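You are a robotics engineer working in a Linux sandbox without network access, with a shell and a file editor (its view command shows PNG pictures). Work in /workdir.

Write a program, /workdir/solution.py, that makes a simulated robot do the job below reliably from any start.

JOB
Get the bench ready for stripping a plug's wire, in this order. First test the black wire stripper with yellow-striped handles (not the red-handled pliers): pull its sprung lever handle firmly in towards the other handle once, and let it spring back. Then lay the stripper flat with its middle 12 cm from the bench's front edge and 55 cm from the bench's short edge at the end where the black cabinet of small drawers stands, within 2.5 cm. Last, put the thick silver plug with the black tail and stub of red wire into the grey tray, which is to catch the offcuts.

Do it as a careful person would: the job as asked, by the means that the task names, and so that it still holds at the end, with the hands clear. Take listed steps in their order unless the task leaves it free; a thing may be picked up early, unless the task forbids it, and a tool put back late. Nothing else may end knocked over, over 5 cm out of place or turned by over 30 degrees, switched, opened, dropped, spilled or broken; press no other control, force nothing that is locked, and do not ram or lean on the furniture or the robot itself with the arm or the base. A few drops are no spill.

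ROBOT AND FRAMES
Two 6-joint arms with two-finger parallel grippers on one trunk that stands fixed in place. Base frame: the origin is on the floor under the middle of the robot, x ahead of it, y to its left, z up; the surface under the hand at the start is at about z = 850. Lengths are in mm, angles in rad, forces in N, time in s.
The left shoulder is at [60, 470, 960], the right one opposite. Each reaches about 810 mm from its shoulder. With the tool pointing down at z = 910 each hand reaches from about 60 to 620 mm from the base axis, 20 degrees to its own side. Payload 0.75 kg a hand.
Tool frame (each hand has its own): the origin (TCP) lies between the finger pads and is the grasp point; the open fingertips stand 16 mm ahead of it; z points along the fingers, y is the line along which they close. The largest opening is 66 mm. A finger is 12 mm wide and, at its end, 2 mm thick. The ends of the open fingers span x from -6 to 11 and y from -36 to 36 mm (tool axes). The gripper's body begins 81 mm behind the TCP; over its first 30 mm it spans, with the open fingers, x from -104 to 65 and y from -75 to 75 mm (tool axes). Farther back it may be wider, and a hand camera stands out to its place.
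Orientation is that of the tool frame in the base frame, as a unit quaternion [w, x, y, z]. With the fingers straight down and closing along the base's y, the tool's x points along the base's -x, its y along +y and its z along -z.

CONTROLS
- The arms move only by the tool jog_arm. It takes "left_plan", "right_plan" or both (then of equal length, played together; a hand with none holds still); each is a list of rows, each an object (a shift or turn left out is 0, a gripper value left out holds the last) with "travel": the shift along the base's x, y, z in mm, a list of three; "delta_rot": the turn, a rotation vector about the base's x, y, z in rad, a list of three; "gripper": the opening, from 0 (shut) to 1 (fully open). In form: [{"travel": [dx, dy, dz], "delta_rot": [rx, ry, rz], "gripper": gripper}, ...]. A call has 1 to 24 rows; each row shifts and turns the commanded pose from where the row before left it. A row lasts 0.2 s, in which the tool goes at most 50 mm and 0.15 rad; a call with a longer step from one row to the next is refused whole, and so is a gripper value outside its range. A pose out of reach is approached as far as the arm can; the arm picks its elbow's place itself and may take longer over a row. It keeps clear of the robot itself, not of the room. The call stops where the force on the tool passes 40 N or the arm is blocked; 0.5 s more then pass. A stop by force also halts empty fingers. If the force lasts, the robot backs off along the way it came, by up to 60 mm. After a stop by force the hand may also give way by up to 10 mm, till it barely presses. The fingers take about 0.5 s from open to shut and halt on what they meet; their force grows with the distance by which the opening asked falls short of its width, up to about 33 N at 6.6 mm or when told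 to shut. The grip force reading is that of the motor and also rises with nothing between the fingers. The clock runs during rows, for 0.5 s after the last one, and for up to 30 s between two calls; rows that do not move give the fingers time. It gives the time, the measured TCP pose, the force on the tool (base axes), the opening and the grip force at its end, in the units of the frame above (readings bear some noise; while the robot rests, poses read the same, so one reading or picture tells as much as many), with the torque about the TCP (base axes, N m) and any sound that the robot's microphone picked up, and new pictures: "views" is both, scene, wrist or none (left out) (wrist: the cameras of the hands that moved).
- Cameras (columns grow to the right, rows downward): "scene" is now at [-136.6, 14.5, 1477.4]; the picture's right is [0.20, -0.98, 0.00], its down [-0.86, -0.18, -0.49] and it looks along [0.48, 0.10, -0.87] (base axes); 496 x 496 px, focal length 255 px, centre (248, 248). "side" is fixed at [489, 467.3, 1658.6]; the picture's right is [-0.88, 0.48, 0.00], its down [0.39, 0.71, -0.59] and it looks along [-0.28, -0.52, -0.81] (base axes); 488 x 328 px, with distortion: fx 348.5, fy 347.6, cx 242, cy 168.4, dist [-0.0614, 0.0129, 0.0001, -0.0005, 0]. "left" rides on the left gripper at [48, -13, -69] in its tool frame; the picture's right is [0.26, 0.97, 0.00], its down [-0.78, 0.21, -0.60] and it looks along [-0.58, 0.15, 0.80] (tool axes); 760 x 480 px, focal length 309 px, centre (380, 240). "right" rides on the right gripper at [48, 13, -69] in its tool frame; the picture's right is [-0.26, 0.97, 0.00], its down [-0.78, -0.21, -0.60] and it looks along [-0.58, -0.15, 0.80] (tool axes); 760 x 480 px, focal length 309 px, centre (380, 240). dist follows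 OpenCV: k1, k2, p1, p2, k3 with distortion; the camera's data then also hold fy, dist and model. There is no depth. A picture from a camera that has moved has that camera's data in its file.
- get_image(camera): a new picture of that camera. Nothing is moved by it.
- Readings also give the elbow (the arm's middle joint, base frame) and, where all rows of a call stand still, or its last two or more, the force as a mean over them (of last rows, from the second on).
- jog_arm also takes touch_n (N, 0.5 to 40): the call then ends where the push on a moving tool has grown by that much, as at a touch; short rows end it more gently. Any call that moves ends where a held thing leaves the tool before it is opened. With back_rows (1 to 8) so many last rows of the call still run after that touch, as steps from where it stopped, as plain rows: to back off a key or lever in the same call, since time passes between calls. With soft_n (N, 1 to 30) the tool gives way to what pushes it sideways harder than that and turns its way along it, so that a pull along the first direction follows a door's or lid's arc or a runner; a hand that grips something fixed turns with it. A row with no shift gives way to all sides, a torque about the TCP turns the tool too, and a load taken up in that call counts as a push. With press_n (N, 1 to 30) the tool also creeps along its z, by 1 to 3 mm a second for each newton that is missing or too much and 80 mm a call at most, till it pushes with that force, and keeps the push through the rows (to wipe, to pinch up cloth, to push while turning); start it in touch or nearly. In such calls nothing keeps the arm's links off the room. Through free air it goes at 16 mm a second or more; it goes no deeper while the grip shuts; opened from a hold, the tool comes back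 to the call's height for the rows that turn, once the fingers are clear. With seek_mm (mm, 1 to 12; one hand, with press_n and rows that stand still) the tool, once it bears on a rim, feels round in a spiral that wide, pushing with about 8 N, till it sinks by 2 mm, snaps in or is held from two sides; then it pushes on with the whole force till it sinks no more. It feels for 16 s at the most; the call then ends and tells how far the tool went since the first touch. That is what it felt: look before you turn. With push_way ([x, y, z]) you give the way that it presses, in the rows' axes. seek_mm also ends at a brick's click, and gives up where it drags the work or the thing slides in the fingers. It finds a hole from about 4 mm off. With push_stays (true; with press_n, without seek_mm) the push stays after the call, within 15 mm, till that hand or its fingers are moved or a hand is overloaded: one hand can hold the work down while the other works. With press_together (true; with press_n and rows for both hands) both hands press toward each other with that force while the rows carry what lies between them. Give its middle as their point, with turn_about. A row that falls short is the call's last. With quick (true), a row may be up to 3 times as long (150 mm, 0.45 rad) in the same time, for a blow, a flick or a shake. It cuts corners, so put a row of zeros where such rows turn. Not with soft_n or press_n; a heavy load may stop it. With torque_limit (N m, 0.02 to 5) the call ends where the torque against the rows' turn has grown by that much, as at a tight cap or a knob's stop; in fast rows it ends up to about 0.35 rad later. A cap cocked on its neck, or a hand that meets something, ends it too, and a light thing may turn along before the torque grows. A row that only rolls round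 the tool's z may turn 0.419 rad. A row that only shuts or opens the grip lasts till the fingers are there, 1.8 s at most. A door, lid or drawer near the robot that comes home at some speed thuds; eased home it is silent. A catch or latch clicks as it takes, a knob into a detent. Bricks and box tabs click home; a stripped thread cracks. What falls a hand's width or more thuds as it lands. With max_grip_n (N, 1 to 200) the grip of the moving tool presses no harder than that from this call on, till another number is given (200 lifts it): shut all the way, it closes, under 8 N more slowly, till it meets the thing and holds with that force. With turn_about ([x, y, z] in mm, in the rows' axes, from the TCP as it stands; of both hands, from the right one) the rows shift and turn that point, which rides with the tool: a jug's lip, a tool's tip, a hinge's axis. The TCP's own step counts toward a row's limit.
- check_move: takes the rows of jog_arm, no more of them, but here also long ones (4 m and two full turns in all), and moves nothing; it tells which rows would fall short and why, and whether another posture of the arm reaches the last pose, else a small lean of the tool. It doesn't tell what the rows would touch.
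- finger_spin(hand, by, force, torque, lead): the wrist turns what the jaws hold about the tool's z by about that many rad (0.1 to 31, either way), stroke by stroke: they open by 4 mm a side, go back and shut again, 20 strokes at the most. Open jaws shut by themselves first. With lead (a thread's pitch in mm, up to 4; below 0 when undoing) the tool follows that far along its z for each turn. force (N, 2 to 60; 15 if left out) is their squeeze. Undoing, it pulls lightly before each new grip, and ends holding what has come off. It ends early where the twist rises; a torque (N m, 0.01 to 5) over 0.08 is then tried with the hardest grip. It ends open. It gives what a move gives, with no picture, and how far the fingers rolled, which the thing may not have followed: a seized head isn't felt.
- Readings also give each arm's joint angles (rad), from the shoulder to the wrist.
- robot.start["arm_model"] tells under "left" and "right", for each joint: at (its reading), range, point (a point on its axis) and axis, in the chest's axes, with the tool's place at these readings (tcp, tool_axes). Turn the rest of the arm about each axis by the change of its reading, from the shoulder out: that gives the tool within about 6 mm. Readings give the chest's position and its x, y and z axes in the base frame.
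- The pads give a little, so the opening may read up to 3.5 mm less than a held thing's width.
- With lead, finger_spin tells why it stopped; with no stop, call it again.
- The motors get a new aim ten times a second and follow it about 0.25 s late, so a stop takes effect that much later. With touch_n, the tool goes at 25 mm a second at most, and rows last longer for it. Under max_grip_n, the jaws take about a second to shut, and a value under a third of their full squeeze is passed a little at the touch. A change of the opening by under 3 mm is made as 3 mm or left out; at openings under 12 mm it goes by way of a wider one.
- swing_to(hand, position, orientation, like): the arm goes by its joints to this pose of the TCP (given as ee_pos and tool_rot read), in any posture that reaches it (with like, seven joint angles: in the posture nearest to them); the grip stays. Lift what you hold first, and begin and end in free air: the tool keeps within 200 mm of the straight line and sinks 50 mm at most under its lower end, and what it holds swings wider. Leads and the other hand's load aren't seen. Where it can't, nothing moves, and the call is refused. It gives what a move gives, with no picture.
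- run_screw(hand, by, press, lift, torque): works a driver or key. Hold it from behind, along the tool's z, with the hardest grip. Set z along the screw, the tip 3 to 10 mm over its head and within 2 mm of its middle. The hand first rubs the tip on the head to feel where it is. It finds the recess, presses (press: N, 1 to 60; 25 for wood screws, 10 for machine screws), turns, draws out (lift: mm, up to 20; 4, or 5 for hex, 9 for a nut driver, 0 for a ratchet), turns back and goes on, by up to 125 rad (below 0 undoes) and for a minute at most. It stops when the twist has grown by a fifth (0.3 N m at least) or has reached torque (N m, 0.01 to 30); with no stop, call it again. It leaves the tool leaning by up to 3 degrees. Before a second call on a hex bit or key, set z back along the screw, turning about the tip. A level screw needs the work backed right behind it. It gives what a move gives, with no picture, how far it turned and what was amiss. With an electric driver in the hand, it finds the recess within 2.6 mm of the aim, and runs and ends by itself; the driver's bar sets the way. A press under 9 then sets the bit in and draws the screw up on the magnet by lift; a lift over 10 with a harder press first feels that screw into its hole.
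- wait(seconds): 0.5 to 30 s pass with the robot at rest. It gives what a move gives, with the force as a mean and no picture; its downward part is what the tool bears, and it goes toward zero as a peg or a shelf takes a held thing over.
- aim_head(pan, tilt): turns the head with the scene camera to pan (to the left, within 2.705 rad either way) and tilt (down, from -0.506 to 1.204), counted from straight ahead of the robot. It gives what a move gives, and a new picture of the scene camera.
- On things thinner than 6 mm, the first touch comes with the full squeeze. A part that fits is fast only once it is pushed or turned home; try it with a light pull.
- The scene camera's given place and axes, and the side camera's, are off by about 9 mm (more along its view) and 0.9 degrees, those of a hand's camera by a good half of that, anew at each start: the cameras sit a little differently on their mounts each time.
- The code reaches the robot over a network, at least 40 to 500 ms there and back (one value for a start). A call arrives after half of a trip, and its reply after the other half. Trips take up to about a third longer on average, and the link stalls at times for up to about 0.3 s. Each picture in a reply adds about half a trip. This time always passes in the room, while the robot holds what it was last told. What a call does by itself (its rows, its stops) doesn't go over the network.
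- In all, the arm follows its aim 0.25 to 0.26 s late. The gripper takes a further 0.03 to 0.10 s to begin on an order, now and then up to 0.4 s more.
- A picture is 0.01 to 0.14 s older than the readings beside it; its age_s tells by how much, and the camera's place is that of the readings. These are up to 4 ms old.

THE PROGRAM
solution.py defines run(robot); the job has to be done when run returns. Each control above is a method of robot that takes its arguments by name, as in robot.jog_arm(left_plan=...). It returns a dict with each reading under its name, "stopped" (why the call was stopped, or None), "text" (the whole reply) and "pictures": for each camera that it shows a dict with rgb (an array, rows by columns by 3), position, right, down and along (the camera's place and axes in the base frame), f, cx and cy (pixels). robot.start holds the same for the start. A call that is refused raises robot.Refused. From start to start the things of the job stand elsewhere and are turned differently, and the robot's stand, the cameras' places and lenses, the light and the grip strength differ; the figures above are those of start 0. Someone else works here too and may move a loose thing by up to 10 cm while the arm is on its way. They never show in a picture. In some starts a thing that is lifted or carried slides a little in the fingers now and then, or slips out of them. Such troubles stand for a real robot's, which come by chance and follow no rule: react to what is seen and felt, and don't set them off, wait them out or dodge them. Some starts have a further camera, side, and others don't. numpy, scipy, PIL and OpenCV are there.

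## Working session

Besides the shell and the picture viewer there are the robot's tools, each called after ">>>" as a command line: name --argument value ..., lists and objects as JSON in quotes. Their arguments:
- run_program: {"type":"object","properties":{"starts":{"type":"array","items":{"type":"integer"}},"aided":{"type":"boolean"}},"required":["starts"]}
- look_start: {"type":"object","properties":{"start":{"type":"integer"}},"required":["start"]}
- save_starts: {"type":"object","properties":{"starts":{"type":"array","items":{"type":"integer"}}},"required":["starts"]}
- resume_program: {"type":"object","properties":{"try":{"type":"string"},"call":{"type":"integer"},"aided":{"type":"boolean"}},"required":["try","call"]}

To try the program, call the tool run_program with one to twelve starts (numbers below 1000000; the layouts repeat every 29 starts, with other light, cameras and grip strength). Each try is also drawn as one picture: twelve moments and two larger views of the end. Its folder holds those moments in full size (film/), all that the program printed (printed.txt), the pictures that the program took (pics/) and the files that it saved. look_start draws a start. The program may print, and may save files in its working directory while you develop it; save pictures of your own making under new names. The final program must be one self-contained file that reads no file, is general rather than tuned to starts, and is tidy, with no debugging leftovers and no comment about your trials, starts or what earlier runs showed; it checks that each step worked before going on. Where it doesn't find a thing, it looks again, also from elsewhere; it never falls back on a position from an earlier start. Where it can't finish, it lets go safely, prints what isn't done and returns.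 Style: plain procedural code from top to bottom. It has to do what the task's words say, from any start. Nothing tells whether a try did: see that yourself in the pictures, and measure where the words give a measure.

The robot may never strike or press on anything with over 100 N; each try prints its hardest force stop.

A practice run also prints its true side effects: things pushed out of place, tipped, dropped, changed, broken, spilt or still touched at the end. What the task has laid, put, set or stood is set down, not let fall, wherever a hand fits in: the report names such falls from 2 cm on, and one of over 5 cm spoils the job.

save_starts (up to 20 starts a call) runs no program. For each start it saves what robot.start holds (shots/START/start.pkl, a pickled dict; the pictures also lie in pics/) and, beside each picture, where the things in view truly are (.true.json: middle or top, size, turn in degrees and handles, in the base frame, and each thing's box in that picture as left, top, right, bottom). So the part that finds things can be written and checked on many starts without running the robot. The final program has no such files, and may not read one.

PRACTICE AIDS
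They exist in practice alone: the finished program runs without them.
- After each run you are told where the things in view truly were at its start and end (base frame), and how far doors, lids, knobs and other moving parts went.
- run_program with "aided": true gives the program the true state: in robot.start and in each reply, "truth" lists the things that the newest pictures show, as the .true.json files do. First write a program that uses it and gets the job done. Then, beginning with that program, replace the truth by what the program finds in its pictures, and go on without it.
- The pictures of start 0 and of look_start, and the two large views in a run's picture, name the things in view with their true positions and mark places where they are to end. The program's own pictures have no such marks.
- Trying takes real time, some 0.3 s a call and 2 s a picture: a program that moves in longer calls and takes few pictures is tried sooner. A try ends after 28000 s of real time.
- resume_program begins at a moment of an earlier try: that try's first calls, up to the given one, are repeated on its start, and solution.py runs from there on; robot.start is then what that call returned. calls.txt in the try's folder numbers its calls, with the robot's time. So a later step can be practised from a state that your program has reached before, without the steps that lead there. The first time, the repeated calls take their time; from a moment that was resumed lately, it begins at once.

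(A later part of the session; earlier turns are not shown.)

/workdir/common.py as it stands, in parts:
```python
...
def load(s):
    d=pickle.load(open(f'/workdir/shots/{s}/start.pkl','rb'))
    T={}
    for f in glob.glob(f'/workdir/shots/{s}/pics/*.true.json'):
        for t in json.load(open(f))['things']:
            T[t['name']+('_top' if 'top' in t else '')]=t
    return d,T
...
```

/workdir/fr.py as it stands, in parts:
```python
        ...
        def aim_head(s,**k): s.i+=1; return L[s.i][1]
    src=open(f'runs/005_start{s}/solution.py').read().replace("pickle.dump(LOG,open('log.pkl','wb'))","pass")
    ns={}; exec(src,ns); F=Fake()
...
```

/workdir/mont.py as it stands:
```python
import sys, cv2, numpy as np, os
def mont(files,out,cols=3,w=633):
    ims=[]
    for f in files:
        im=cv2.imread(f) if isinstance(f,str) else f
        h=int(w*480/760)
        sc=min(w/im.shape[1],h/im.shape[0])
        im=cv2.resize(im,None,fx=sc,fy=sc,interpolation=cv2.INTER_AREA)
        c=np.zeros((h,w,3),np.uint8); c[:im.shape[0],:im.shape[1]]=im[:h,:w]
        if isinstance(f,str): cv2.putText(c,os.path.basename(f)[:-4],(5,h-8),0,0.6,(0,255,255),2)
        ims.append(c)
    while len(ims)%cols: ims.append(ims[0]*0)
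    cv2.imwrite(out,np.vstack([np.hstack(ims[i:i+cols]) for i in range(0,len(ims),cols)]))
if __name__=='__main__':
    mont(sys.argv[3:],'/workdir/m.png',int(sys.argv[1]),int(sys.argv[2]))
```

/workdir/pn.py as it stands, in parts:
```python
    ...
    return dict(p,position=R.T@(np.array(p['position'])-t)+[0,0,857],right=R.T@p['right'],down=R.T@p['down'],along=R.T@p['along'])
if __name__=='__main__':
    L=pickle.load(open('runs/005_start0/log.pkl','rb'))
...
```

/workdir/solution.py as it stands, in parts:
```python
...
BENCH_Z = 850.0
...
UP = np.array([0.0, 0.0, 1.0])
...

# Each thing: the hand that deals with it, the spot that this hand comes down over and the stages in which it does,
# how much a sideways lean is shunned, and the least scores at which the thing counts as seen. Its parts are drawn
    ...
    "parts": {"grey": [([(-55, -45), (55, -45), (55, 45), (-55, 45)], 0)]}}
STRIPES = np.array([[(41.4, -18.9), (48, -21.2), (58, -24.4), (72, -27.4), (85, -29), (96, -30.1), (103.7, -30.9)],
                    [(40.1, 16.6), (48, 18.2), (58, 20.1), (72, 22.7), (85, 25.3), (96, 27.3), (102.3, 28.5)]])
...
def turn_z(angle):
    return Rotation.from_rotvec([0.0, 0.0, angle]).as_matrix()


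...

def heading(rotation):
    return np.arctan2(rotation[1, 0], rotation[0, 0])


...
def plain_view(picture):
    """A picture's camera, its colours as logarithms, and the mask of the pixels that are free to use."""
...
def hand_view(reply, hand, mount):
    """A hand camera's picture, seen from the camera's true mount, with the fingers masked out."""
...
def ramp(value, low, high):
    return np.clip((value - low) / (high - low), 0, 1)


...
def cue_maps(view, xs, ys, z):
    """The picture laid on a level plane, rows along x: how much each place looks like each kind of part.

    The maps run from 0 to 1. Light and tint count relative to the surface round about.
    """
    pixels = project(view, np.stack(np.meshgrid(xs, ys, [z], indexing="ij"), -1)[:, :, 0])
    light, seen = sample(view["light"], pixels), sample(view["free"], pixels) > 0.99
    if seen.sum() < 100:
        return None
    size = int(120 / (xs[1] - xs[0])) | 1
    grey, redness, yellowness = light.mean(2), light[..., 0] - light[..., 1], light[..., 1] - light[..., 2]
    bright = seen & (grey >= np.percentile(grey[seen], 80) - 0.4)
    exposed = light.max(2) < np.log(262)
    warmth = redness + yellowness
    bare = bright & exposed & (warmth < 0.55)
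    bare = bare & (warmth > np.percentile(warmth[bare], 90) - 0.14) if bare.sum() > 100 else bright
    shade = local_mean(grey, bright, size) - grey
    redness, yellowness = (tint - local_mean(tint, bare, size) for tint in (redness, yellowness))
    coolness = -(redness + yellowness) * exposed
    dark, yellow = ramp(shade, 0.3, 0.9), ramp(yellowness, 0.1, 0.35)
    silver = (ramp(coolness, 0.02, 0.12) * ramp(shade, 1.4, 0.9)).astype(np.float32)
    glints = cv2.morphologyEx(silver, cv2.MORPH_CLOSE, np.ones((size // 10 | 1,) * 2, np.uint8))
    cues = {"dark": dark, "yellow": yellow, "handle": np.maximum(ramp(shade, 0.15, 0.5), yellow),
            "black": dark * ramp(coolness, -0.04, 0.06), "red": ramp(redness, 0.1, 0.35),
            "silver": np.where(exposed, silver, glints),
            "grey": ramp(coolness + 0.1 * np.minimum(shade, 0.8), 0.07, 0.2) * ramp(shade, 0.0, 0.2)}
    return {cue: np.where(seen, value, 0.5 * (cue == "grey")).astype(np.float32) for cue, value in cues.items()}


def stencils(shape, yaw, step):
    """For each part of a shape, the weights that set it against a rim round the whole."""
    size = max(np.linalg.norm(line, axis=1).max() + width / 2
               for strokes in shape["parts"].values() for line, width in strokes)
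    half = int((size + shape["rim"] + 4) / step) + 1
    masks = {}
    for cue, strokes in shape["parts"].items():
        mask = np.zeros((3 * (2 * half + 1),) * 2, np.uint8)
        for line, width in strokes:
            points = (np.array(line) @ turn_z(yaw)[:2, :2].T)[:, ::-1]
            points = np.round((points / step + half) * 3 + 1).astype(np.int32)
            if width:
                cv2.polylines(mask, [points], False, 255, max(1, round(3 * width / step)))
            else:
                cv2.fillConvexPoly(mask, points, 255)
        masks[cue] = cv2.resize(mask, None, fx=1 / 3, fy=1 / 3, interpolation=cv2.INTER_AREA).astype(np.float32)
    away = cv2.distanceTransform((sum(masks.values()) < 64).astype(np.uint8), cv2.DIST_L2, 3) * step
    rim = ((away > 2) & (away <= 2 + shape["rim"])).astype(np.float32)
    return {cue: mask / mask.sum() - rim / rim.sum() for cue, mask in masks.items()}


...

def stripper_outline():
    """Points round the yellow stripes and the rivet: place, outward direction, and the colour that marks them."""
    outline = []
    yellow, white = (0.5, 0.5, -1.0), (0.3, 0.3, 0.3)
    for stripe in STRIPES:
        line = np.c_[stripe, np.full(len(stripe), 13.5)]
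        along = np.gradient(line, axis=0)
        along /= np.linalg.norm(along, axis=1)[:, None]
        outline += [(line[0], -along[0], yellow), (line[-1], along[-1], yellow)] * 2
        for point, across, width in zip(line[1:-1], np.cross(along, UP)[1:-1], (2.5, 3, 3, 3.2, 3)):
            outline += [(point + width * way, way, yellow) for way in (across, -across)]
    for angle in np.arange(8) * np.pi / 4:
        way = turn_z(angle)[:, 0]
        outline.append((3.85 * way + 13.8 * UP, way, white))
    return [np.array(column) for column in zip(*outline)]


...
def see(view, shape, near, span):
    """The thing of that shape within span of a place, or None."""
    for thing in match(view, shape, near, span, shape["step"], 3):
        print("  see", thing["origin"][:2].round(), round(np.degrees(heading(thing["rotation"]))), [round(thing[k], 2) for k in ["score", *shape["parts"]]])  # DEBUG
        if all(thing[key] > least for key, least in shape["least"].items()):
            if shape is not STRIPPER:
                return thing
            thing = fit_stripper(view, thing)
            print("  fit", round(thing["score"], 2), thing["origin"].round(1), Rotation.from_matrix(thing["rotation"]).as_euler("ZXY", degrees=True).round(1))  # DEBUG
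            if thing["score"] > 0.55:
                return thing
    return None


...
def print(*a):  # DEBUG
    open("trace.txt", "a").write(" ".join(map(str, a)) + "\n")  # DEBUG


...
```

```bash
cd /workdir && for s in 8 24 12; do echo == $s; awk '/scene/{n++} n>=3' runs/007_start$s/trace.txt | cut -c1-150; done
```

```text
== 8
  scene 14
  guess [ 444. -252.] 0.78
r t80 [ 440.1 -283.6 1022.6] [90.  1. -0.] err [-3.4 -2.1 -3.4] w500 F17 Fz-5 o66.0 g0  
  look 15
  see [ 451. -252.] 90 [0.93, 0.93]
r t82 [ 452.8 -270.4  971.8] [90. -0. -0.] err [ 1.8 -0.9  5.8] w488 F8 Fz6 o66.0 g0  
  look 16
  see [ 452. -251.] 90 [0.85, 0.85]
r t86 [ 312.2 -442.5 1066.7] [ 1. -1.  1.] err [ 2.1  4.  -3.3] w400 F12 Fz4 o66.0 g0  
  scene 17
  guess [526.  -5.] 0.56
r t91 [ 452.6  -55.8 1004.8] [-36.  25.  -6.] err [-5.2 -5.2 -3. ] w535 F16 Fz-3 o66.0 g0  
  look 18
  see [529.   4.] 144 [0.8, 0.82, 0.68, 0.9]
r t93 [492.4 -31.4 935.8] [-36.  29.  -5.] err [-2.3  0.2 -2.4] w540 F21 Fz-2 o66.0 g0  
  look 19
  see [528.   5.] 144 [0.79, 0.84, 0.66, 0.87]
r t96 [512.  -20.1 897.1] [-36.  31.  -7.] err [-2.4  0.7 -0.9] w544 F22 Fz1 o66.0 g0  
  look 20
  see [526.   7.] 144 [0.76, 0.81, 0.65, 0.81]
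r t98 [514.1 -18.6 898.5] [-36.  32.  -7.] err  w545 F17 Fz-1 o38.1 g0  
r t100 [527.6 -15.9 890.8] [-36.  35.  -8.] err [1.6 1.3 3.4] w543 F6 Fz5 o38.1 g0  
r t100 [527.  -16.9 886.9] [-36.  35.  -8.] err [ 1.   0.3 -0.5] w541 F7 Fz5 o38.1 g0  
r t102 [531.1 -13.  876.3] [-36.  35.  -8.] err [-3.4 -2.9  4.2] w545 F25 Fz7 o38.1 g0  
r t102 [535.6  -8.9 876.4] [-36.  36.  -8.] err [1.1 1.2 4.3] w550 F27 Fz8 o38.1 g0  
  look 21
r t105 [536.6  -8.6 871.1] [-36.  35.  -8.] err  w550 F20 Fz4 o18.4 g33  
r t106 [535.2 -11.2 880.7] [-37.  33.  -7.] err [ -1.4  -2.6 -28.4] w557 F11 Fz-5 o18.4 g33  
r t107 [536.3  -8.9 899.6] [-36.  34.  -8.] err [-0.3 -0.3 -9.5] w558 F8 Fz-8 o18.4 g33  
r t108 [537.9  -8.  911.1] [-37.  36.  -8.] err [1.3 0.6 2. ] w558 F14 Fz-4 o18.4 g33  
  look 22
r t114 [ 451.5 -228.9  932.4] [90.  6. -7.] err [ 0.6  4.3 20.6] w495 F19 Fz0 o18.4 g33  
  look 23
  see [ 451. -226.] 90 [0.4, 0.4]
  see [ 451. -276.] 90 [0.29, 0.29]
  see [ 414. -290.] 51 [-1.0, 0.04]
r t117 [ 451.8 -236.2  877.7] [90. -0. -8.] err [ 0.9 -3.   4.1] w457 F15 Fz-0 o18.4 g33  
r t118 [ 451.3 -233.5  876.7] [90. -1. -8.] err [ 0.4 -0.3  3.1] w456 F13 Fz1 o18.4 g32  
r t119 [ 451.1 -233.1  876.5] [90. -1. -8.] err [0.2 0.1 2.9] w456 F2 Fz-1 o18.4 g33  
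r t120 [ 451.  -232.9  876.5] [90. -1. -8.] err  w456 F2 Fz-1 o32.3 g0  
r t121 [ 448.6 -233.6  908.7] [90.  1. -7.] err [ -2.4  -0.7 -14.9] w468 F9 Fz-8 o32.3 g0  
r t122 [ 451.6 -233.5  924.3] [90. -1. -8.] err [ 0.6 -0.6  0.7] w472 F9 Fz-9 o32.3 g0  
r t123 [ 454.3 -263.9  965.9] [90. -0. -1.] err [ 1.8  4.1 -0.1] w489 F9 Fz-8 o66.0 g0  
  look 24
  see [ 452. -250.] 90 [0.79, 0.79]
True
r t127 [ 313.7 -443.3 1085.4] [ 0. -3.  0.] err [ 3.6  3.2 15.4] w414 F12 Fz5 o66.0 g0  
== 24
  scene 14
  guess [ 450. -235.] 0.71
r t77 [ 419.2 -238.3 1024.2] [ 0. -0.  0.] err [-1.3 -3.3 -1.8] w503 F20 Fz-8 o66.0 g0  
  look 15
  see [ 442. -254.] 93 [0.94, 0.94]
r t81 [ 442.6 -281.6 1023.5] [93.  1.  0.] err [-0.9  1.9 -2.5] w505 F17 Fz-8 o66.0 g0  
  look 16
  see [ 442. -254.] 93 [0.94, 0.94]
r t83 [ 443.9 -272.8  974.5] [93. -1. -1.] err [ 1.  -1.3  8.5] w479 F8 Fz7 o66.0 g0  
  look 17
  see [ 445. -254.] 90 [0.91, 0.91]
r t87 [ 314.7 -443.6 1064.9] [ 1. -1.  1.] err [ 4.7  2.9 -5.1] w400 F13 Fz5 o66.0 g0  
  scene 18
  guess [542.   2.] 0.49
r t92 [ 495.3 -115.  1006.4] [ 87. -12. -23.] err [-6.  -4.8 -2.6] w534 F23 Fz-6 o66.0 g0  
  look 19
  see [670. -22.] -68 [0.48, 0.17, 0.94, 0.32]
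  see [522.  -6.] 88 [0.46, 0.56, 0.22, 0.6]
r t94 [497.1 -74.6 941.8] [ 89. -12. -22.] err [-2.8 -1.8 -0.9] w536 F22 Fz-2 o66.0 g0  
  look 20
  see [524. -20.] -96 [0.45, 0.59, -0.01, 0.75]
  see [527.  30.] -88 [0.13, 0.51, 0.0, -0.11]
  see [482.   8.] 124 [0.0, -0.0, -0.0, 0.01]
r t97 [ 485.4 -102.4  991.9] [ 89. -10. -18.] err [  1.8   4.3 -21.8] w542 F10 Fz-10 o66.0 g0  
  look 21
  see [522.  -6.] 88 [0.5, 0.58, 0.3, 0.63]
r t99 [501.5 -76.  970.1] [ 87. -14. -24.] err [ 1.6 -3.2 27.4] w539 F8 Fz7 o66.0 g0  
  look 22
  see [525.  -6.] 88 [0.49, 0.56, 0.3, 0.61]
r t101 [505.9 -50.5 893.3] [ 88. -13. -23.] err [-4.9 -1.4 -7.5] w539 F22 Fz-0 o66.0 g0  
  look 23
  see [527. -18.] -96 [0.5, 0.75, -0.0, 0.75]
r t103 [514.7 -32.3 899. ] [ 84. -14. -28.] err [ 1.6 -0.5 -0.3] w543 F17 Fz2 o66.0 g0  
  look 24
  see [529. -18.] -96 [0.48, 0.69, -0.01, 0.76]
r t106 [515.7 -31.3 899.3] [ 84. -14. -29.] err  w543 F8 Fz2 o38.0 g0  
r t106 [521.3 -16.4 894.4] [ 84. -17. -33.] err [1.1 1.2 6.1] w541 F9 Fz7 o38.0 g0  
r t107 [520.5 -17.4 888. ] [ 84. -17. -33.] err [ 0.3  0.2 -0.3] w538 F9 Fz6 o38.0 g0  
r t108 [525.2 -10.2 870.8] [ 84. -17. -33.] err [-1.2 -3.1 -1.2] w545 F31 Fz6 o38.0 g0  
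r t109 [527.8  -7.6 870.8] [ 84. -17. -33.] err [ 1.4 -0.5  0. ] w548 F29 Fz3 o38.0 g0  
r t110 [527.8  -7.4 870.7] [ 84. -17. -33.] err [ 1.4 -0.3 -0.1] w548 F18 Fz4 o38.0 g0  
r t111 [525.1  -4.2 870.9] [ 84. -17. -33.] err [-1.3  2.9  0.2] w548 F9 Fz5 o38.0 g0  
r t111 [525.   -4.2 870.6] [ 84. -17. -33.] err [-1.4  2.9 -0.3] w548 F15 Fz6 o38.0 g0  
  look 25
r t114 [524.9  -4.5 869.7] [ 84. -17. -33.] err  w547 F7 Fz5 o17.2 g25  
r t115 [519.7  -9.7 872.8] [ 85. -15. -30.] err [ -5.2  -5.2 -34.9] w550 F10 Fz-9 o17.2 g25  
r t116 [526.7  -4.2 908. ] [ 85. -17. -33.] err [1.8 0.3 0.3] w556 F10 Fz-10 o17.2 g24  
  look 26
r t120 [ 447.4 -237.9  931.9] [ 89.  -1. -35.] err [ 4.5  3.1 21.5] w423 F17 Fz-4 o17.2 g25  
  look 27
  see [ 451. -247.] 93 [0.55, 0.55]
  see [ 470. -294.] 111 [0.09, 0.09]
  see [ 406. -224.] 165 [0.08, 0.08]
r t123 [ 442.  -241.3  889.7] [ 90.  -1. -34.] err [-0.9 -0.3 17.8] w408 F8 Fz7 o17.2 g25  
r t124 [ 439.5 -242.1  879.2] [ 90.   0. -33.] err [-3.4 -1.1 -2.5] w407 F11 Fz2 o17.2 g25  
r t124 [ 443.2 -238.9  878.4] [ 90.  -0. -34.] err [0.3 2.1 6.5] w410 F19 Fz11 o16.8 g25  
r t126 [ 443.1 -239.9  872.8] [ 90.   0. -33.] err  w411 F15 Fz5 o31.2 g0  
r t127 [ 442.  -241.3  902.5] [ 90.   2. -32.] err [ -1.1  -1.4 -19.4] w423 F9 Fz-9 o31.2 g0  
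r t127 [ 444.4 -240.6  921.8] [ 90.   0. -33.] err [ 1.3 -0.7 -0.1] w424 F9 Fz-9 o31.2 g0  
r t129 [ 446.3 -271.4  978.9] [91. -1. -1.] err [ 1.3  0.1 12.9] w482 F16 Fz-6 o66.0 g0  
  look 28
  see [ 450. -252.] 90 [0.89, 0.89]
True
r t133 [ 315.5 -442.1 1072.5] [ 1. -1.  1.] err [5.5 4.4 2.5] w406 F14 Fz5 o66.0 g0  
== 12
  scene 18
  guess [ 462. -300.] 0.71
r t114 [ 459.4 -330.3 1023.8] [90.  1. -1.] err [-2.1 -1.3 -2.2] w500 F20 Fz-8 o65.9 g0  
  look 19
  see [ 451. -288.] 84 [0.97, 0.97]
r t117 [ 451.8 -305.4  972.2] [84. -1. -0.] err [ 2.6 -0.5  6.2] w473 F7 Fz7 o65.9 g0  
  look 20
  see [ 450. -291.] 84 [0.84, 0.84]
r t121 [ 314.1 -443.5 1065.3] [ 1. -1.  1.] err [ 4.   3.1 -4.7] w401 F14 Fz5 o65.9 g0  
  scene 21
  guess [ 544. -128.] 0.5
r t126 [ 474.7 -145.7 1017.1] [-12.   8. -15.] err [-6.4 -4.3 -1.6] w533 F23 Fz-8 o65.9 g0  
  look 22
  see [ 519. -116.] 164 [0.78, 0.97, 0.53, 0.84]
r t129 [ 492.6 -124.6  948. ] [-16.   8. -12.] err [-3.8  0.6 -0.2] w538 F23 Fz-3 o65.9 g0  
  look 23
  see [ 517. -120.] 164 [0.78, 0.95, 0.6, 0.79]
r t132 [ 513.8 -128.2  905.1] [-16.   8. -12.] err [-0.4 -0.5  0.2] w540 F24 Fz-0 o65.9 g0  
  look 24
  see [ 520. -124.] 164 [0.74, 0.96, 0.53, 0.73]
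r t135 [ 515.2 -127.3  905.1] [-16.   8. -12.] err  w541 F25 Fz-3 o38.1 g0  
r t136 [ 529.  -129.4  896. ] [-16.   9. -14.] err [0.2 2.1 3.2] w541 F6 Fz5 o38.1 g0  
r t137 [ 530.7 -130.6  893.8] [-16.   9. -14.] err [1.9 0.9 1. ] w540 F9 Fz6 o38.1 g0  
r t138 [ 530.4 -133.5  891.1] [-16.   9. -14.] err [ 1.6 -2.  -1.7] w539 F10 Fz5 o38.1 g0  
r t139 [ 529.  -133.5  889.9] [-16.   9. -14.] err [ 0.2 -2.  -1.2] w538 F10 Fz5 o38.1 g0  
r t140 [ 527.8 -132.4  889.4] [-16.   9. -14.] err [-1.  -0.9 -0.5] w538 F18 Fz-0 o38.1 g0  
r t142 [ 530.5 -128.5  870.3] [-16.   9. -13.] err [-4.7  1.2 -0.3] w539 F25 Fz2 o38.1 g0  
r t143 [ 533.7 -126.9  870.3] [-16.   9. -14.] err [-1.5  2.8  0. ] w541 F28 Fz3 o38.1 g0  
r t144 [ 537.8 -130.   870.6] [-16.   9. -14.] err [ 2.6 -0.3  0.3] w542 F7 Fz4 o38.1 g0  
  look 25
r t147 [ 538.2 -130.2  870.1] [-16.   9. -14.] err  w542 F6 Fz4 o18.1 g28  
r t148 [ 537.8 -132.   887.6] [-16.   8. -13.] err [ -0.4  -1.8 -20.5] w550 F12 Fz-6 o18.1 g27  
r t150 [ 538.9 -131.3  899.6] [-17.   8. -14.] err [ 0.7 -1.1 -8.5] w552 F10 Fz-10 o18.1 g27  
r t150 [ 540.3 -128.4  913.2] [-16.  10. -15.] err [2.1 1.8 5.1] w552 F30 Fz0 o18.1 g27  
  look 26
r t156 [ 453.9 -269.4  926. ] [ 84.   4. -15.] err [ 2.6  2.3 12. ] w457 F19 Fz-2 o18.1 g27  
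  look 27
  see [ 450. -255.] 84 [0.42, 0.42]
  see [ 442. -304.] 81 [0.31, 0.31]
  see [ 488. -324.] 132 [0.02, 0.02]
r t159 [ 450.8 -273.1  885.6] [ 84.  -1. -15.] err [-0.5 -1.4 14.4] w426 F9 Fz4 o18.1 g27  
r t160 [ 449.7 -272.9  878.4] [ 84.  -0. -15.] err [-1.6 -1.2  0.8] w425 F11 Fz2 o18.1 g27  
r t161 [ 450.2 -271.7  873.9] [ 84.  -0. -15.] err [-1.1  0.   2.7] w426 F17 Fz5 o18.1 g26  
r t162 [ 450.9 -271.2  873.5] [ 84.  -0. -15.] err [-0.4  0.5  2.3] w426 F19 Fz10 o18.1 g27  
r t164 [ 452.5 -270.7  872.7] [ 84.  -0. -15.] err [1.2 1.  1.5] w428 F21 Fz9 o18.1 g27  
r t165 [ 453.5 -270.6  872.3] [ 84.  -0. -15.] err  w428 F16 Fz10 o32.2 g1  
r t167 [ 450.  -271.7  895.7] [ 84.   2. -13.] err [ -3.5  -1.1 -25.5] w441 F9 Fz-9 o32.2 g0  
r t168 [ 454.5 -271.5  921.1] [ 84.  -0. -14.] err [ 1.  -0.9 -0.1] w444 F10 Fz-10 o32.2 g0  
r t169 [ 449.5 -306.1  966.2] [85.  0. -1.] err [1.8 1.8 0.2] w469 F9 Fz-9 o65.9 g0  
  look 28
  see [ 446. -290.] 84 [0.83, 0.83]
True
r t174 [ 316.7 -441.5 1084.5] [ 1. -3.  0.] err [ 6.6  5.1 14.5] w416 F15 Fz5 o65.9 g0  
```

View /workdir/runs/007_start24/film.png

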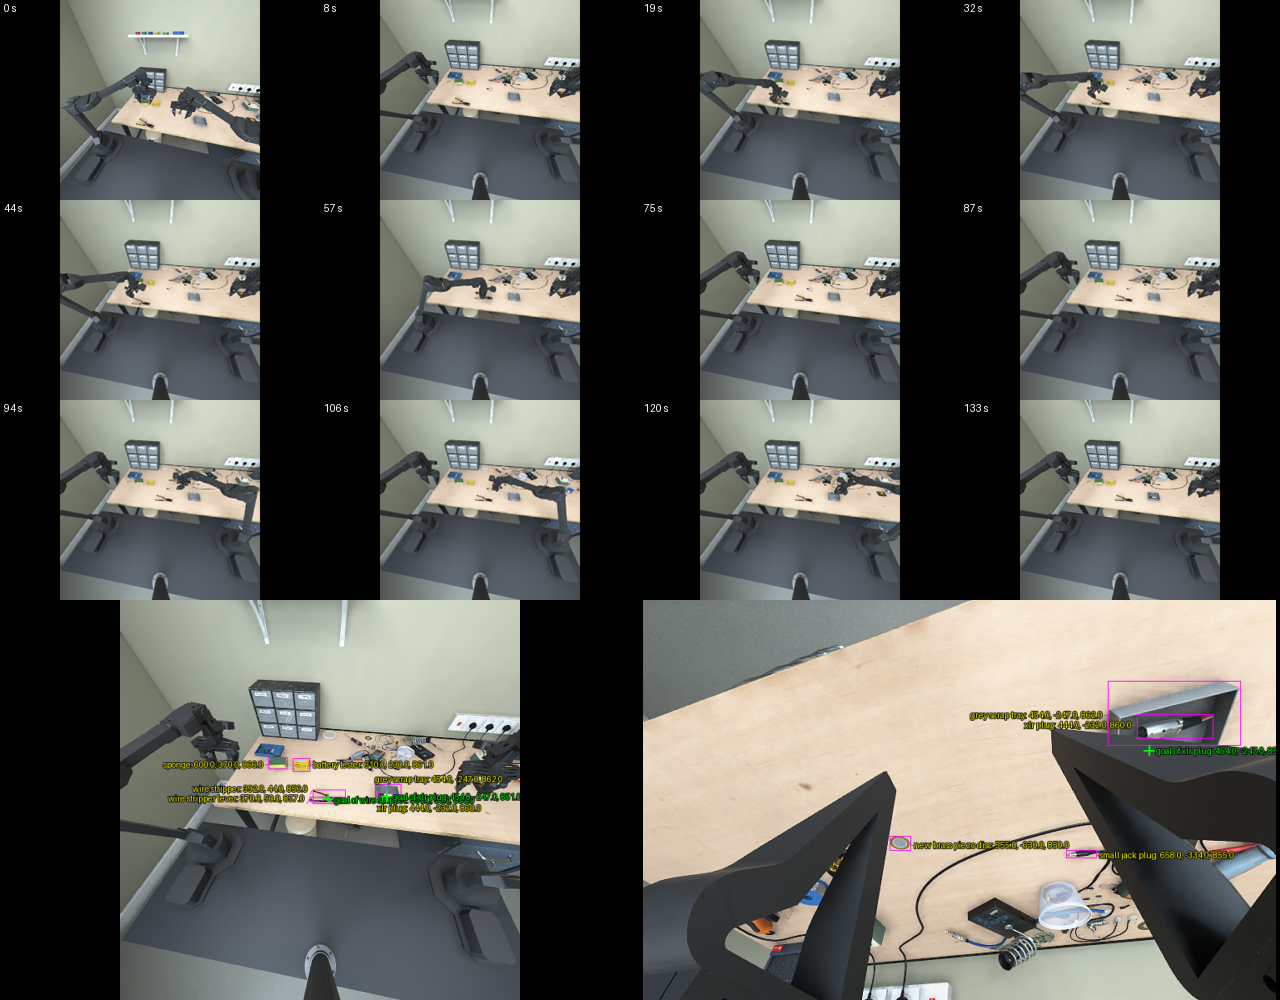

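```bash
cd /workdir && cat > lg.py <<'E'
import pickle,sys,cv2
from mont import mont
ims=[]
for a in sys.argv[3:]:
    run,idx=a.split(':'); L=pickle.load(open(f'runs/{run.replace("_","_start")}/log.pkl','rb'))
    for i in idx.split(','):
        h,m,r=L[int(i)]; im=r['pictures'][h]['rgb'][...,::-1].copy(); cv2.putText(im,f'{run}:{i}',(5,im.shape[0]-8),0,0.8,(0,255,255),2); ims.append(im)
mont(ims,'o.png',int(sys.argv[1]),int(sys.argv[2]))
E
python lg.py 3 620 007_24:19,20,23,25,27,28 007_8:20,21,23 007_12:25,27,28
```

```text
(no output)
```

View /workdir/o.png

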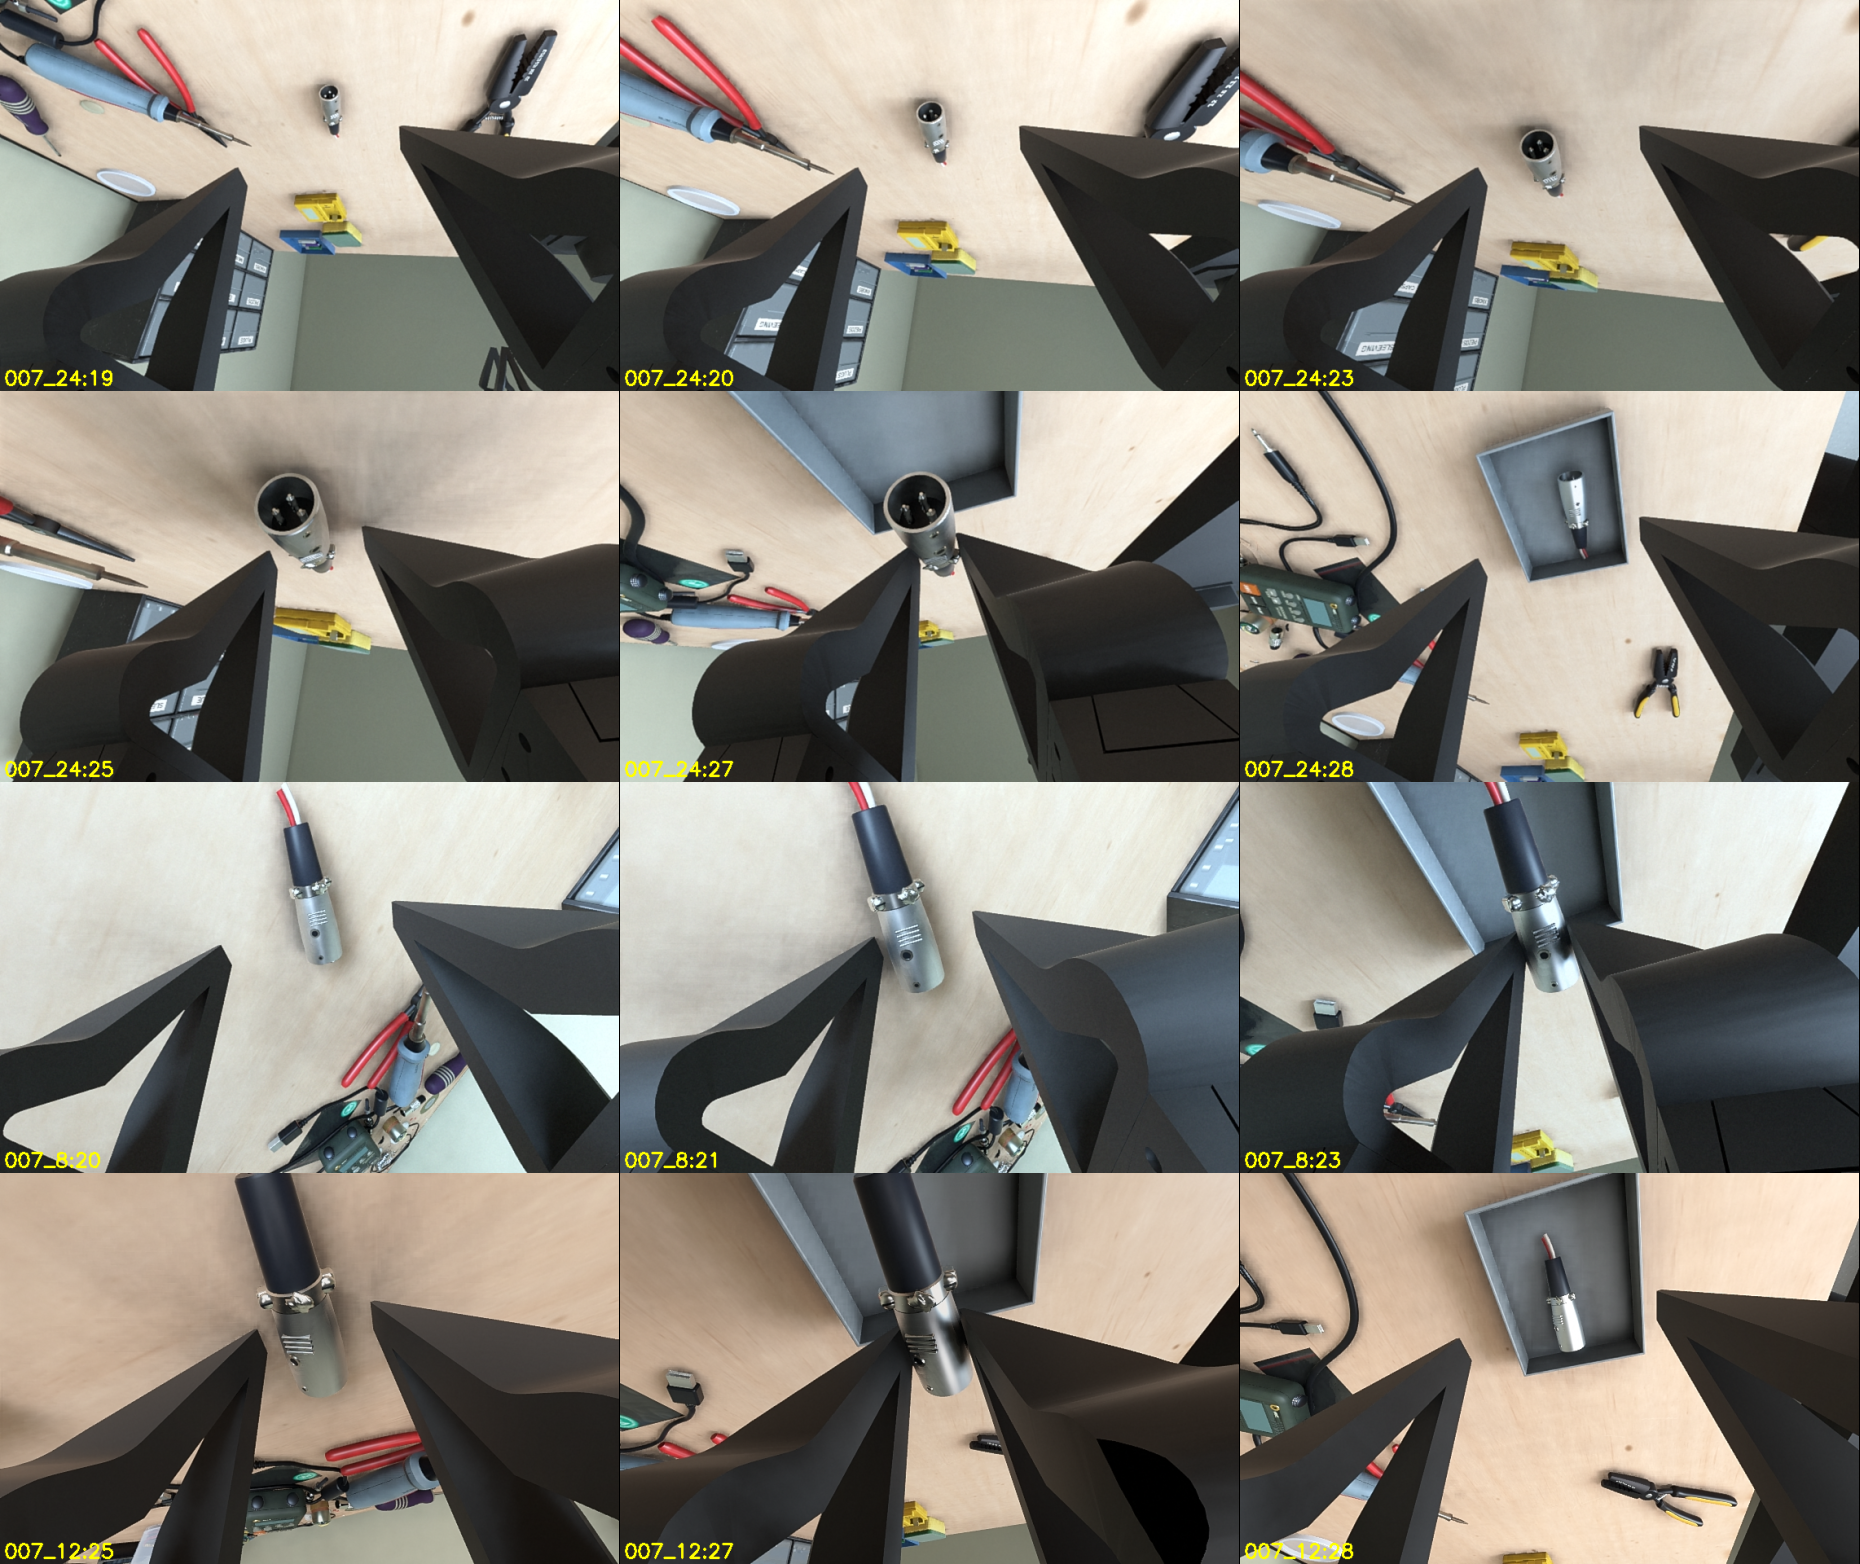

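```bash
cd /workdir && cp solution.py v2.py && python - <<'E'
s=open('solution.py').read()

old=s[s.index("# Each thing: the hand that deals"):s.index("STRIPES = np.array")]
new='''CIRCLE = np.c_[np.cos(np.arange(16) * np.pi / 8), np.sin(np.arange(16) * np.pi / 8)]


def bar(start, end, width, z):
    return np.array([(*(point + width / 2 * way), z) for point in (start, end) for way in CIRCLE])


def tube(start, end, first_radius, last_radius):
    return np.array([(x, radius * a, 9 + radius * b)
                     for x, radius in ((start, first_radius), (end, last_radius)) for a, b in CIRCLE])


# Each thing: the hand that deals with it, the spot that this hand comes down over and the stages in which it does,
# the least scores at which the thing counts as seen, and its parts as convex bodies, each with the look that it has.
# The stripper's origin is its rivet, with x toward the handles and y toward the lever; the plug's x points to its tail.
STRIPPER = {
    "hand": "left", "spot": np.array([62.0, -2.2, 0.0]), "standoffs": (160, 85, 35), "roll_cost": 25.0,
    "least": {"score": 0.25}, "level": 10.0, "step": 2.0, "turn": 360, "rim": 8,
    "parts": [("dark", bar((0, 0), (0, 0), 22, 10)),
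              ("dark", bar((-14, 7), (-53, 8), 11, 10)), ("dark", bar((-14, -7), (-53, -8), 11, 10)),
              ("dark", bar((10, 4), (34, 15), 7, 10)), ("dark", bar((10, -4), (34, -15), 7, 10)),
              ("handle", bar((38, 16.2), (106, 29), 12, 7)), ("yellow", bar((43, 17.3), (100, 28), 7, 13)),
              ("handle", bar((38, -17.6), (66, -26.4), 12, 7)), ("yellow", bar((44, -20), (66, -26.4), 7, 13)),
              ("handle", bar((66, -26.4), (106, -31), 12, 7)), ("yellow", bar((62, -25.6), (100, -30.5), 7, 13))]}
PLUG = {
    "hand": "right", "spot": np.array([-16.0, 0.0, 0.0]), "standoffs": (160, 85, 40), "roll_cost": 2.0,
    "least": {"score": 0.45, "black": 0.4, "silver": 0.35}, "level": 9.0, "step": 1.0, "turn": 360, "rim": 7,
    "parts": [("black", tube(-38, -38, 7.5, 7.5)), ("silver", tube(-38, -14, 9, 9)), ("silver", tube(-14, 2, 9, 7)),
              ("black", tube(3, 26, 5.5, 4.5)), ("red", tube(27, 37, 2, 2))]}
PLUG_ON_GREY = dict(PLUG, least={"score": 0.3, "lighter": 0.25, "darker": 0.1}, parts=[
    ({"black": "darker", "silver": "lighter"}.get(cue, cue), body) for cue, body in PLUG["parts"]])
TRAY = {
    "hand": "right", "spot": np.zeros(3), "standoffs": (160, 100), "roll_cost": 2.0,
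    "least": {"score": 0.6}, "level": 25.0, "step": 1.5, "turn": 180, "rim": 12,
    "parts": [("grey", np.array([(x, y, z) for x in (-55, 55) for y in (-45, 45) for z in (0, 25)]))]}
'''
s=s.replace("\n"+old,new)

old=s[s.index("def stencils"):s.index("def stripper_outline")]
new='''def stencils(shape, yaw, sight, step, half):
    """For each look of a shape seen from the direction sight, the weights that set it against a rim round the whole."""
    cues = sorted({cue for cue, _ in shape["parts"]})
    canvas = np.zeros((3 * (2 * half + 1),) * 2, np.uint8)
    parts = [(cue, body @ turn_z(yaw).T - shape["level"] * UP) for cue, body in shape["parts"]]
    for cue, body in sorted(parts, key=lambda part: part[1].mean(0) @ sight):
        flat = (body - body[:, 2:] * sight / sight[2])[:, 1::-1]
        outline = cv2.convexHull(np.round((flat / step + half) * 3 + 1).astype(np.int32))
        cv2.fillConvexPoly(canvas, outline, cues.index(cue) + 1)
    masks = [cv2.resize(np.float32(canvas == index + 1), None, fx=1 / 3, fy=1 / 3, interpolation=cv2.INTER_AREA)
             for index in range(len(cues))]
    away = cv2.distanceTransform(np.uint8(sum(masks) < 0.25), cv2.DIST_L2, 3) * step
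    rim = np.float32((away > 2) & (away <= 2 + shape["rim"]))
    return {cue: mask / (mask.sum() + 1) - rim / rim.sum() for cue, mask in zip(cues, masks)}


def match(view, shape, centre, span, step, count):
    """The likeliest places of a shape within span of centre, best first."""
    sight = view["position"] - [centre[0], centre[1], BENCH_Z + shape["level"]]
    size = max(np.linalg.norm(body, axis=1).max() for _, body in shape["parts"])
    pad = int((size + shape["rim"] + 20) / step)
    xs, ys = (middle + step * np.arange(-int(half / step) - pad, int(half / step) + pad + 1)
              for middle, half in zip(centre, np.broadcast_to(span, 2)))
    maps = cue_maps(view, xs, ys, BENCH_Z + shape["level"])
    if maps is None:
        return []
    xs, ys, best = xs[pad:-pad], ys[pad:-pad], None
    for yaw in np.radians(range(0, shape["turn"], 4)):
        scores = {cue: cv2.matchTemplate(maps[cue], weights, cv2.TM_CCORR)
                  for cue, weights in stencils(shape, yaw, sight, step, pad).items()}
        mean = sum(scores.values()) / len(scores)
        trial = np.array([mean, np.full_like(mean, yaw), *scores.values()])
        best = trial if best is None else np.where(mean > best[0], trial, best)
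    found = []
    for _ in range(count):
        i, j = np.unravel_index(best[0].argmax(), best[0].shape)
        score, yaw, *parts = best[:, i, j].tolist()
        found.append({"origin": np.array([xs[i], ys[j], BENCH_Z]), "rotation": turn_z(yaw), "score": score,
                      **dict(zip(scores, parts))})
        best[0][np.hypot(xs[:, None] - xs[i], ys - ys[j]) < 50] = -1
    return found


'''
s=s.replace(old,new)
s=s.replace('''[round(thing[k], 2) for k in ["score", *shape["parts"]]])''','''{k: round(thing[k], 2) for k in list(thing)[2:]})''')
s=s.replace('''    cues = {"dark": dark,''','''    relief = grey - cv2.medianBlur(np.uint8(40 * grey), size // 3 | 1) / 40
    cues = {"lighter": ramp(relief, 0.08, 0.3), "darker": ramp(-relief, 0.1, 0.4),
            "dark": dark,''')
open('solution.py','w').write(s)
E
cat > t10.py <<'E'
import pickle,sys,time,glob,re,builtins
import solution as S
from solution import *
from builtins import print
def fmt(f): return (f['origin'][:2].round().tolist(), round(np.degrees(heading(f['rotation']))), [round(f[k],2) for k in list(f)[2:]])
def show(run,i,shape,c,span=130,n=2):
    h,m,r=pickle.load(open(f'runs/{run.replace("_","_start")}/log.pkl','rb'))[i]
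    v=hand_view(r,h,m) if h!='scene' else plain_view(r['pictures']['scene'])
    t=time.time(); F=match(v,shape,c,span,shape['step'] if h!='scene' else 2.5,n); print(run,i,[fmt(f) for f in F],round(time.time()-t,1))
if __name__=='__main__':
    for i in (19,20,21,22,23,24,25): show('007_24',i,PLUG,(525,0),130 if i in(19,21) else 40)
    for i in (18,19,20,21): show('007_8',i,PLUG,(525,0),40)
    for i in (22,23,24,25): show('007_12',i,PLUG,(520,-120),40)
    print('tray')
    for r,i,c in (('007_24',28,(450,-250)),('007_8',24,(450,-250)),('007_12',28,(450,-300)),('007_14',-1,(400,-200)),('007_24',17,(450,-250)),('007_8',16,(450,-250)),('007_12',20,(450,-300))):
        show(r,i,TRAY,c,40,1); show(r,i,PLUG_ON_GREY,c,60)
    print('scene')
    for r,i,f in (('007_24',18,270),('007_8',17,270),('007_12',21,270),('007_14',0,220),('006_3',0,220)):
        for sh in (PLUG,TRAY,STRIPPER): show(r,i,sh,(f+170,0),(210,520),3)
E
python t10.py
```

```text
007_24 19 [([522.0, 0.0], 84, [0.41, 0.56, 0.0, 0.66]), ([619.0, -117.0], -4, [0.31, 0.0, 0.91, 0.02])] 0.4
007_24 20 [([526.0, 2.0], 84, [0.41, 0.54, 0.0, 0.68]), ([498.0, -40.0], 8, [0.07, 0.25, -0.0, -0.05])] 0.4
007_24 21 [([521.0, -12.0], 88, [0.42, 0.33, 0.4, 0.53]), ([654.0, -115.0], 96, [0.37, 0.24, 0.89, -0.03])] 0.4
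007_24 22 [([526.0, 1.0], 84, [0.42, 0.56, 0.0, 0.68]), ([497.0, -40.0], -140, [0.07, -0.09, -0.0, 0.3])] 0.4
007_24 23 [([526.0, -28.0], -96, [0.38, 0.56, 0.0, 0.58]), ([531.0, 22.0], 88, [0.14, 0.06, -0.0, 0.36])] 0.4
007_24 24 [([530.0, 3.0], 84, [0.39, 0.48, 0.0, 0.68]), ([504.0, -40.0], 12, [0.08, 0.3, 0.0, -0.07])] 0.4
007_24 25 [([530.0, -26.0], -100, [0.33, 0.56, -0.0, 0.44]), ([535.0, 24.0], 92, [0.15, 0.19, -0.0, 0.27])] 0.4
007_8 18 [([528.0, 4.0], 144, [0.77, 0.83, 0.62, 0.86]), ([565.0, -30.0], -48, [0.18, -0.01, 0.0, 0.55])] 0.4
007_8 19 [([526.0, 5.0], 144, [0.76, 0.79, 0.64, 0.85]), ([565.0, -27.0], -44, [0.19, -0.01, 0.0, 0.57])] 0.4
007_8 20 [([525.0, 6.0], 144, [0.75, 0.79, 0.62, 0.84]), ([565.0, -24.0], -40, [0.21, -0.01, 0.0, 0.64])] 0.4
007_8 21 [([528.0, 5.0], 144, [0.66, 0.76, 0.32, 0.9]), ([565.0, -29.0], -44, [0.2, 0.02, 0.0, 0.57])] 0.4
007_12 22 [([516.0, -115.0], 164, [0.74, 0.95, 0.47, 0.79]), ([560.0, -139.0], -40, [0.14, -0.01, 0.0, 0.44])] 0.4
007_12 23 [([516.0, -120.0], 164, [0.75, 0.95, 0.51, 0.8]), ([560.0, -144.0], -40, [0.16, -0.01, 0.0, 0.48])] 0.4
007_12 24 [([519.0, -123.0], 164, [0.76, 0.95, 0.56, 0.78]), ([560.0, -152.0], -52, [0.14, -0.0, -0.0, 0.43])] 0.4
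007_12 25 [([523.0, -125.0], 160, [0.58, 0.9, 0.0, 0.84]), ([560.0, -159.0], -76, [0.12, -0.04, -0.0, 0.39])] 0.4
tray
007_24 28 [([450.0, -241.0], 88, [0.8, 0.8])] 0.1
007_24 28 [([438.0, -239.0], 92, [0.55, 0.65, 0.48, 0.53]), ([424.0, -305.0], 144, [0.3, 0.53, 0.36, 0.0])] 0.5
007_8 24 [([453.0, -241.0], 88, [0.72, 0.72])] 0.1
007_8 24 [([468.0, -254.0], -92, [0.53, 0.7, 0.89, 0.0]), ([480.0, -205.0], 56, [0.31, 0.48, 0.46, 0.0])] 0.5
007_12 28 [([448.0, -282.0], 84, [0.77, 0.77])] 0.1
007_12 28 [([453.0, -284.0], -96, [0.66, 0.76, 0.8, 0.43]), ([402.0, -268.0], -84, [0.37, 0.7, 0.4, -0.0])] 0.5
007_14 -1 [([403.0, -188.0], 84, [0.7, 0.7])] 0.1
007_14 -1 [([402.0, -199.0], -96, [0.62, 0.57, 0.7, 0.6]), ([428.0, -151.0], 28, [0.32, 0.61, 0.35, 0.0])] 0.5
007_24 17 [([447.0, -244.0], 88, [0.81, 0.81])] 0.1
007_24 17 [([400.0, -242.0], -76, [0.39, 0.65, 0.51, 0.0]), ([420.0, -307.0], 144, [0.3, 0.59, 0.32, 0.0])] 0.5
007_8 16 [([453.0, -241.0], 88, [0.77, 0.77])] 0.1
007_8 16 [([491.0, -212.0], 108, [0.32, 0.56, 0.41, -0.0]), ([426.0, -304.0], 148, [0.31, 0.5, 0.43, -0.0])] 0.5
007_12 20 [([452.0, -284.0], 84, [0.77, 0.77])] 0.1
007_12 20 [([406.0, -267.0], -88, [0.37, 0.72, 0.38, -0.0]), ([494.0, -256.0], 100, [0.29, 0.6, 0.27, -0.0])] 0.5
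scene
007_24 18 [([542.0, 2.0], 92, [0.45, 0.37, 0.45, 0.53]), ([242.0, 402.0], 92, [0.35, 0.45, -0.0, 0.6]), ([242.0, 468.0], -92, [0.34, 0.55, -0.0, 0.46])] 0.3
007_24 18 [([462.0, -248.0], 88, [0.91, 0.91]), ([650.0, 398.0], 28, [0.55, 0.55]), ([602.0, 378.0], 16, [0.34, 0.34])] 0.1
007_24 18 [([382.0, 22.0], 84, [0.69, 0.79, 0.65, 0.63]), ([592.0, 160.0], 80, [0.36, -0.05, 0.55, 0.57]), ([542.0, 215.0], 8, [0.33, -0.06, 0.51, 0.55])] 0.8
007_8 17 [([522.0, -2.0], 144, [0.53, 0.77, 0.03, 0.78]), ([375.0, 18.0], -76, [0.34, 0.61, -0.0, 0.41]), ([235.0, 45.0], 88, [0.33, 0.44, 0.0, 0.55])] 0.3
007_8 17 [([445.0, -252.0], 88, [0.74, 0.74]), ([650.0, 370.0], 20, [0.57, 0.57]), ([600.0, 358.0], 8, [0.36, 0.36])] 0.1
007_8 17 [([372.0, 18.0], 80, [0.66, 0.72, 0.63, 0.64]), ([585.0, 140.0], 80, [0.37, -0.04, 0.57, 0.59]), ([530.0, 202.0], 4, [0.34, -0.04, 0.51, 0.56])] 0.8
007_12 21 [([538.0, -128.0], 168, [0.46, 0.69, -0.0, 0.68]), ([250.0, 422.0], -92, [0.36, 0.62, 0.0, 0.45]), ([242.0, 25.0], 88, [0.33, 0.46, 0.0, 0.54])] 0.3
007_12 21 [([462.0, -300.0], 88, [0.83, 0.83]), ([650.0, 335.0], 16, [0.48, 0.48]), ([462.0, -350.0], 92, [0.3, 0.3])] 0.1
007_12 21 [([412.0, -30.0], 140, [0.79, 0.76, 0.74, 0.86]), ([605.0, 108.0], 80, [0.36, -0.04, 0.55, 0.57]), ([280.0, 38.0], -12, [0.36, 0.23, 0.3, 0.54])] 0.8
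007_14 0 [([185.0, -438.0], 168, [0.35, 0.49, 0.0, 0.54]), ([400.0, 250.0], -96, [0.34, 0.83, -0.03, 0.22]), ([180.0, -520.0], 92, [0.33, 0.57, 0.0, 0.43])] 0.3
007_14 0 [([395.0, -208.0], 88, [0.66, 0.66]), ([592.0, 430.0], 16, [0.56, 0.56]), ([542.0, 418.0], 12, [0.36, 0.36])] 0.1
007_14 0 [([408.0, 258.0], 80, [0.67, 0.79, 0.66, 0.56]), ([528.0, 195.0], 80, [0.37, -0.04, 0.56, 0.59]), ([492.0, 238.0], 20, [0.33, -0.02, 0.48, 0.52])] 0.8
006_3 0 [([318.0, -60.0], 72, [0.37, 0.56, 0.1, 0.47]), ([335.0, 278.0], -80, [0.35, 0.68, -0.0, 0.37]), ([198.0, 408.0], 84, [0.32, 0.32, 0.0, 0.66])] 0.3
006_3 0 [([405.0, -202.0], 88, [0.8, 0.8]), ([598.0, 422.0], 16, [0.57, 0.57]), ([548.0, 410.0], 12, [0.37, 0.37])] 0.1
006_3 0 [([338.0, 275.0], 80, [0.78, 0.8, 0.71, 0.84]), ([532.0, 192.0], 80, [0.36, -0.08, 0.54, 0.61]), ([392.0, 415.0], -120, [0.34, -0.06, 0.51, 0.58])] 0.8
```

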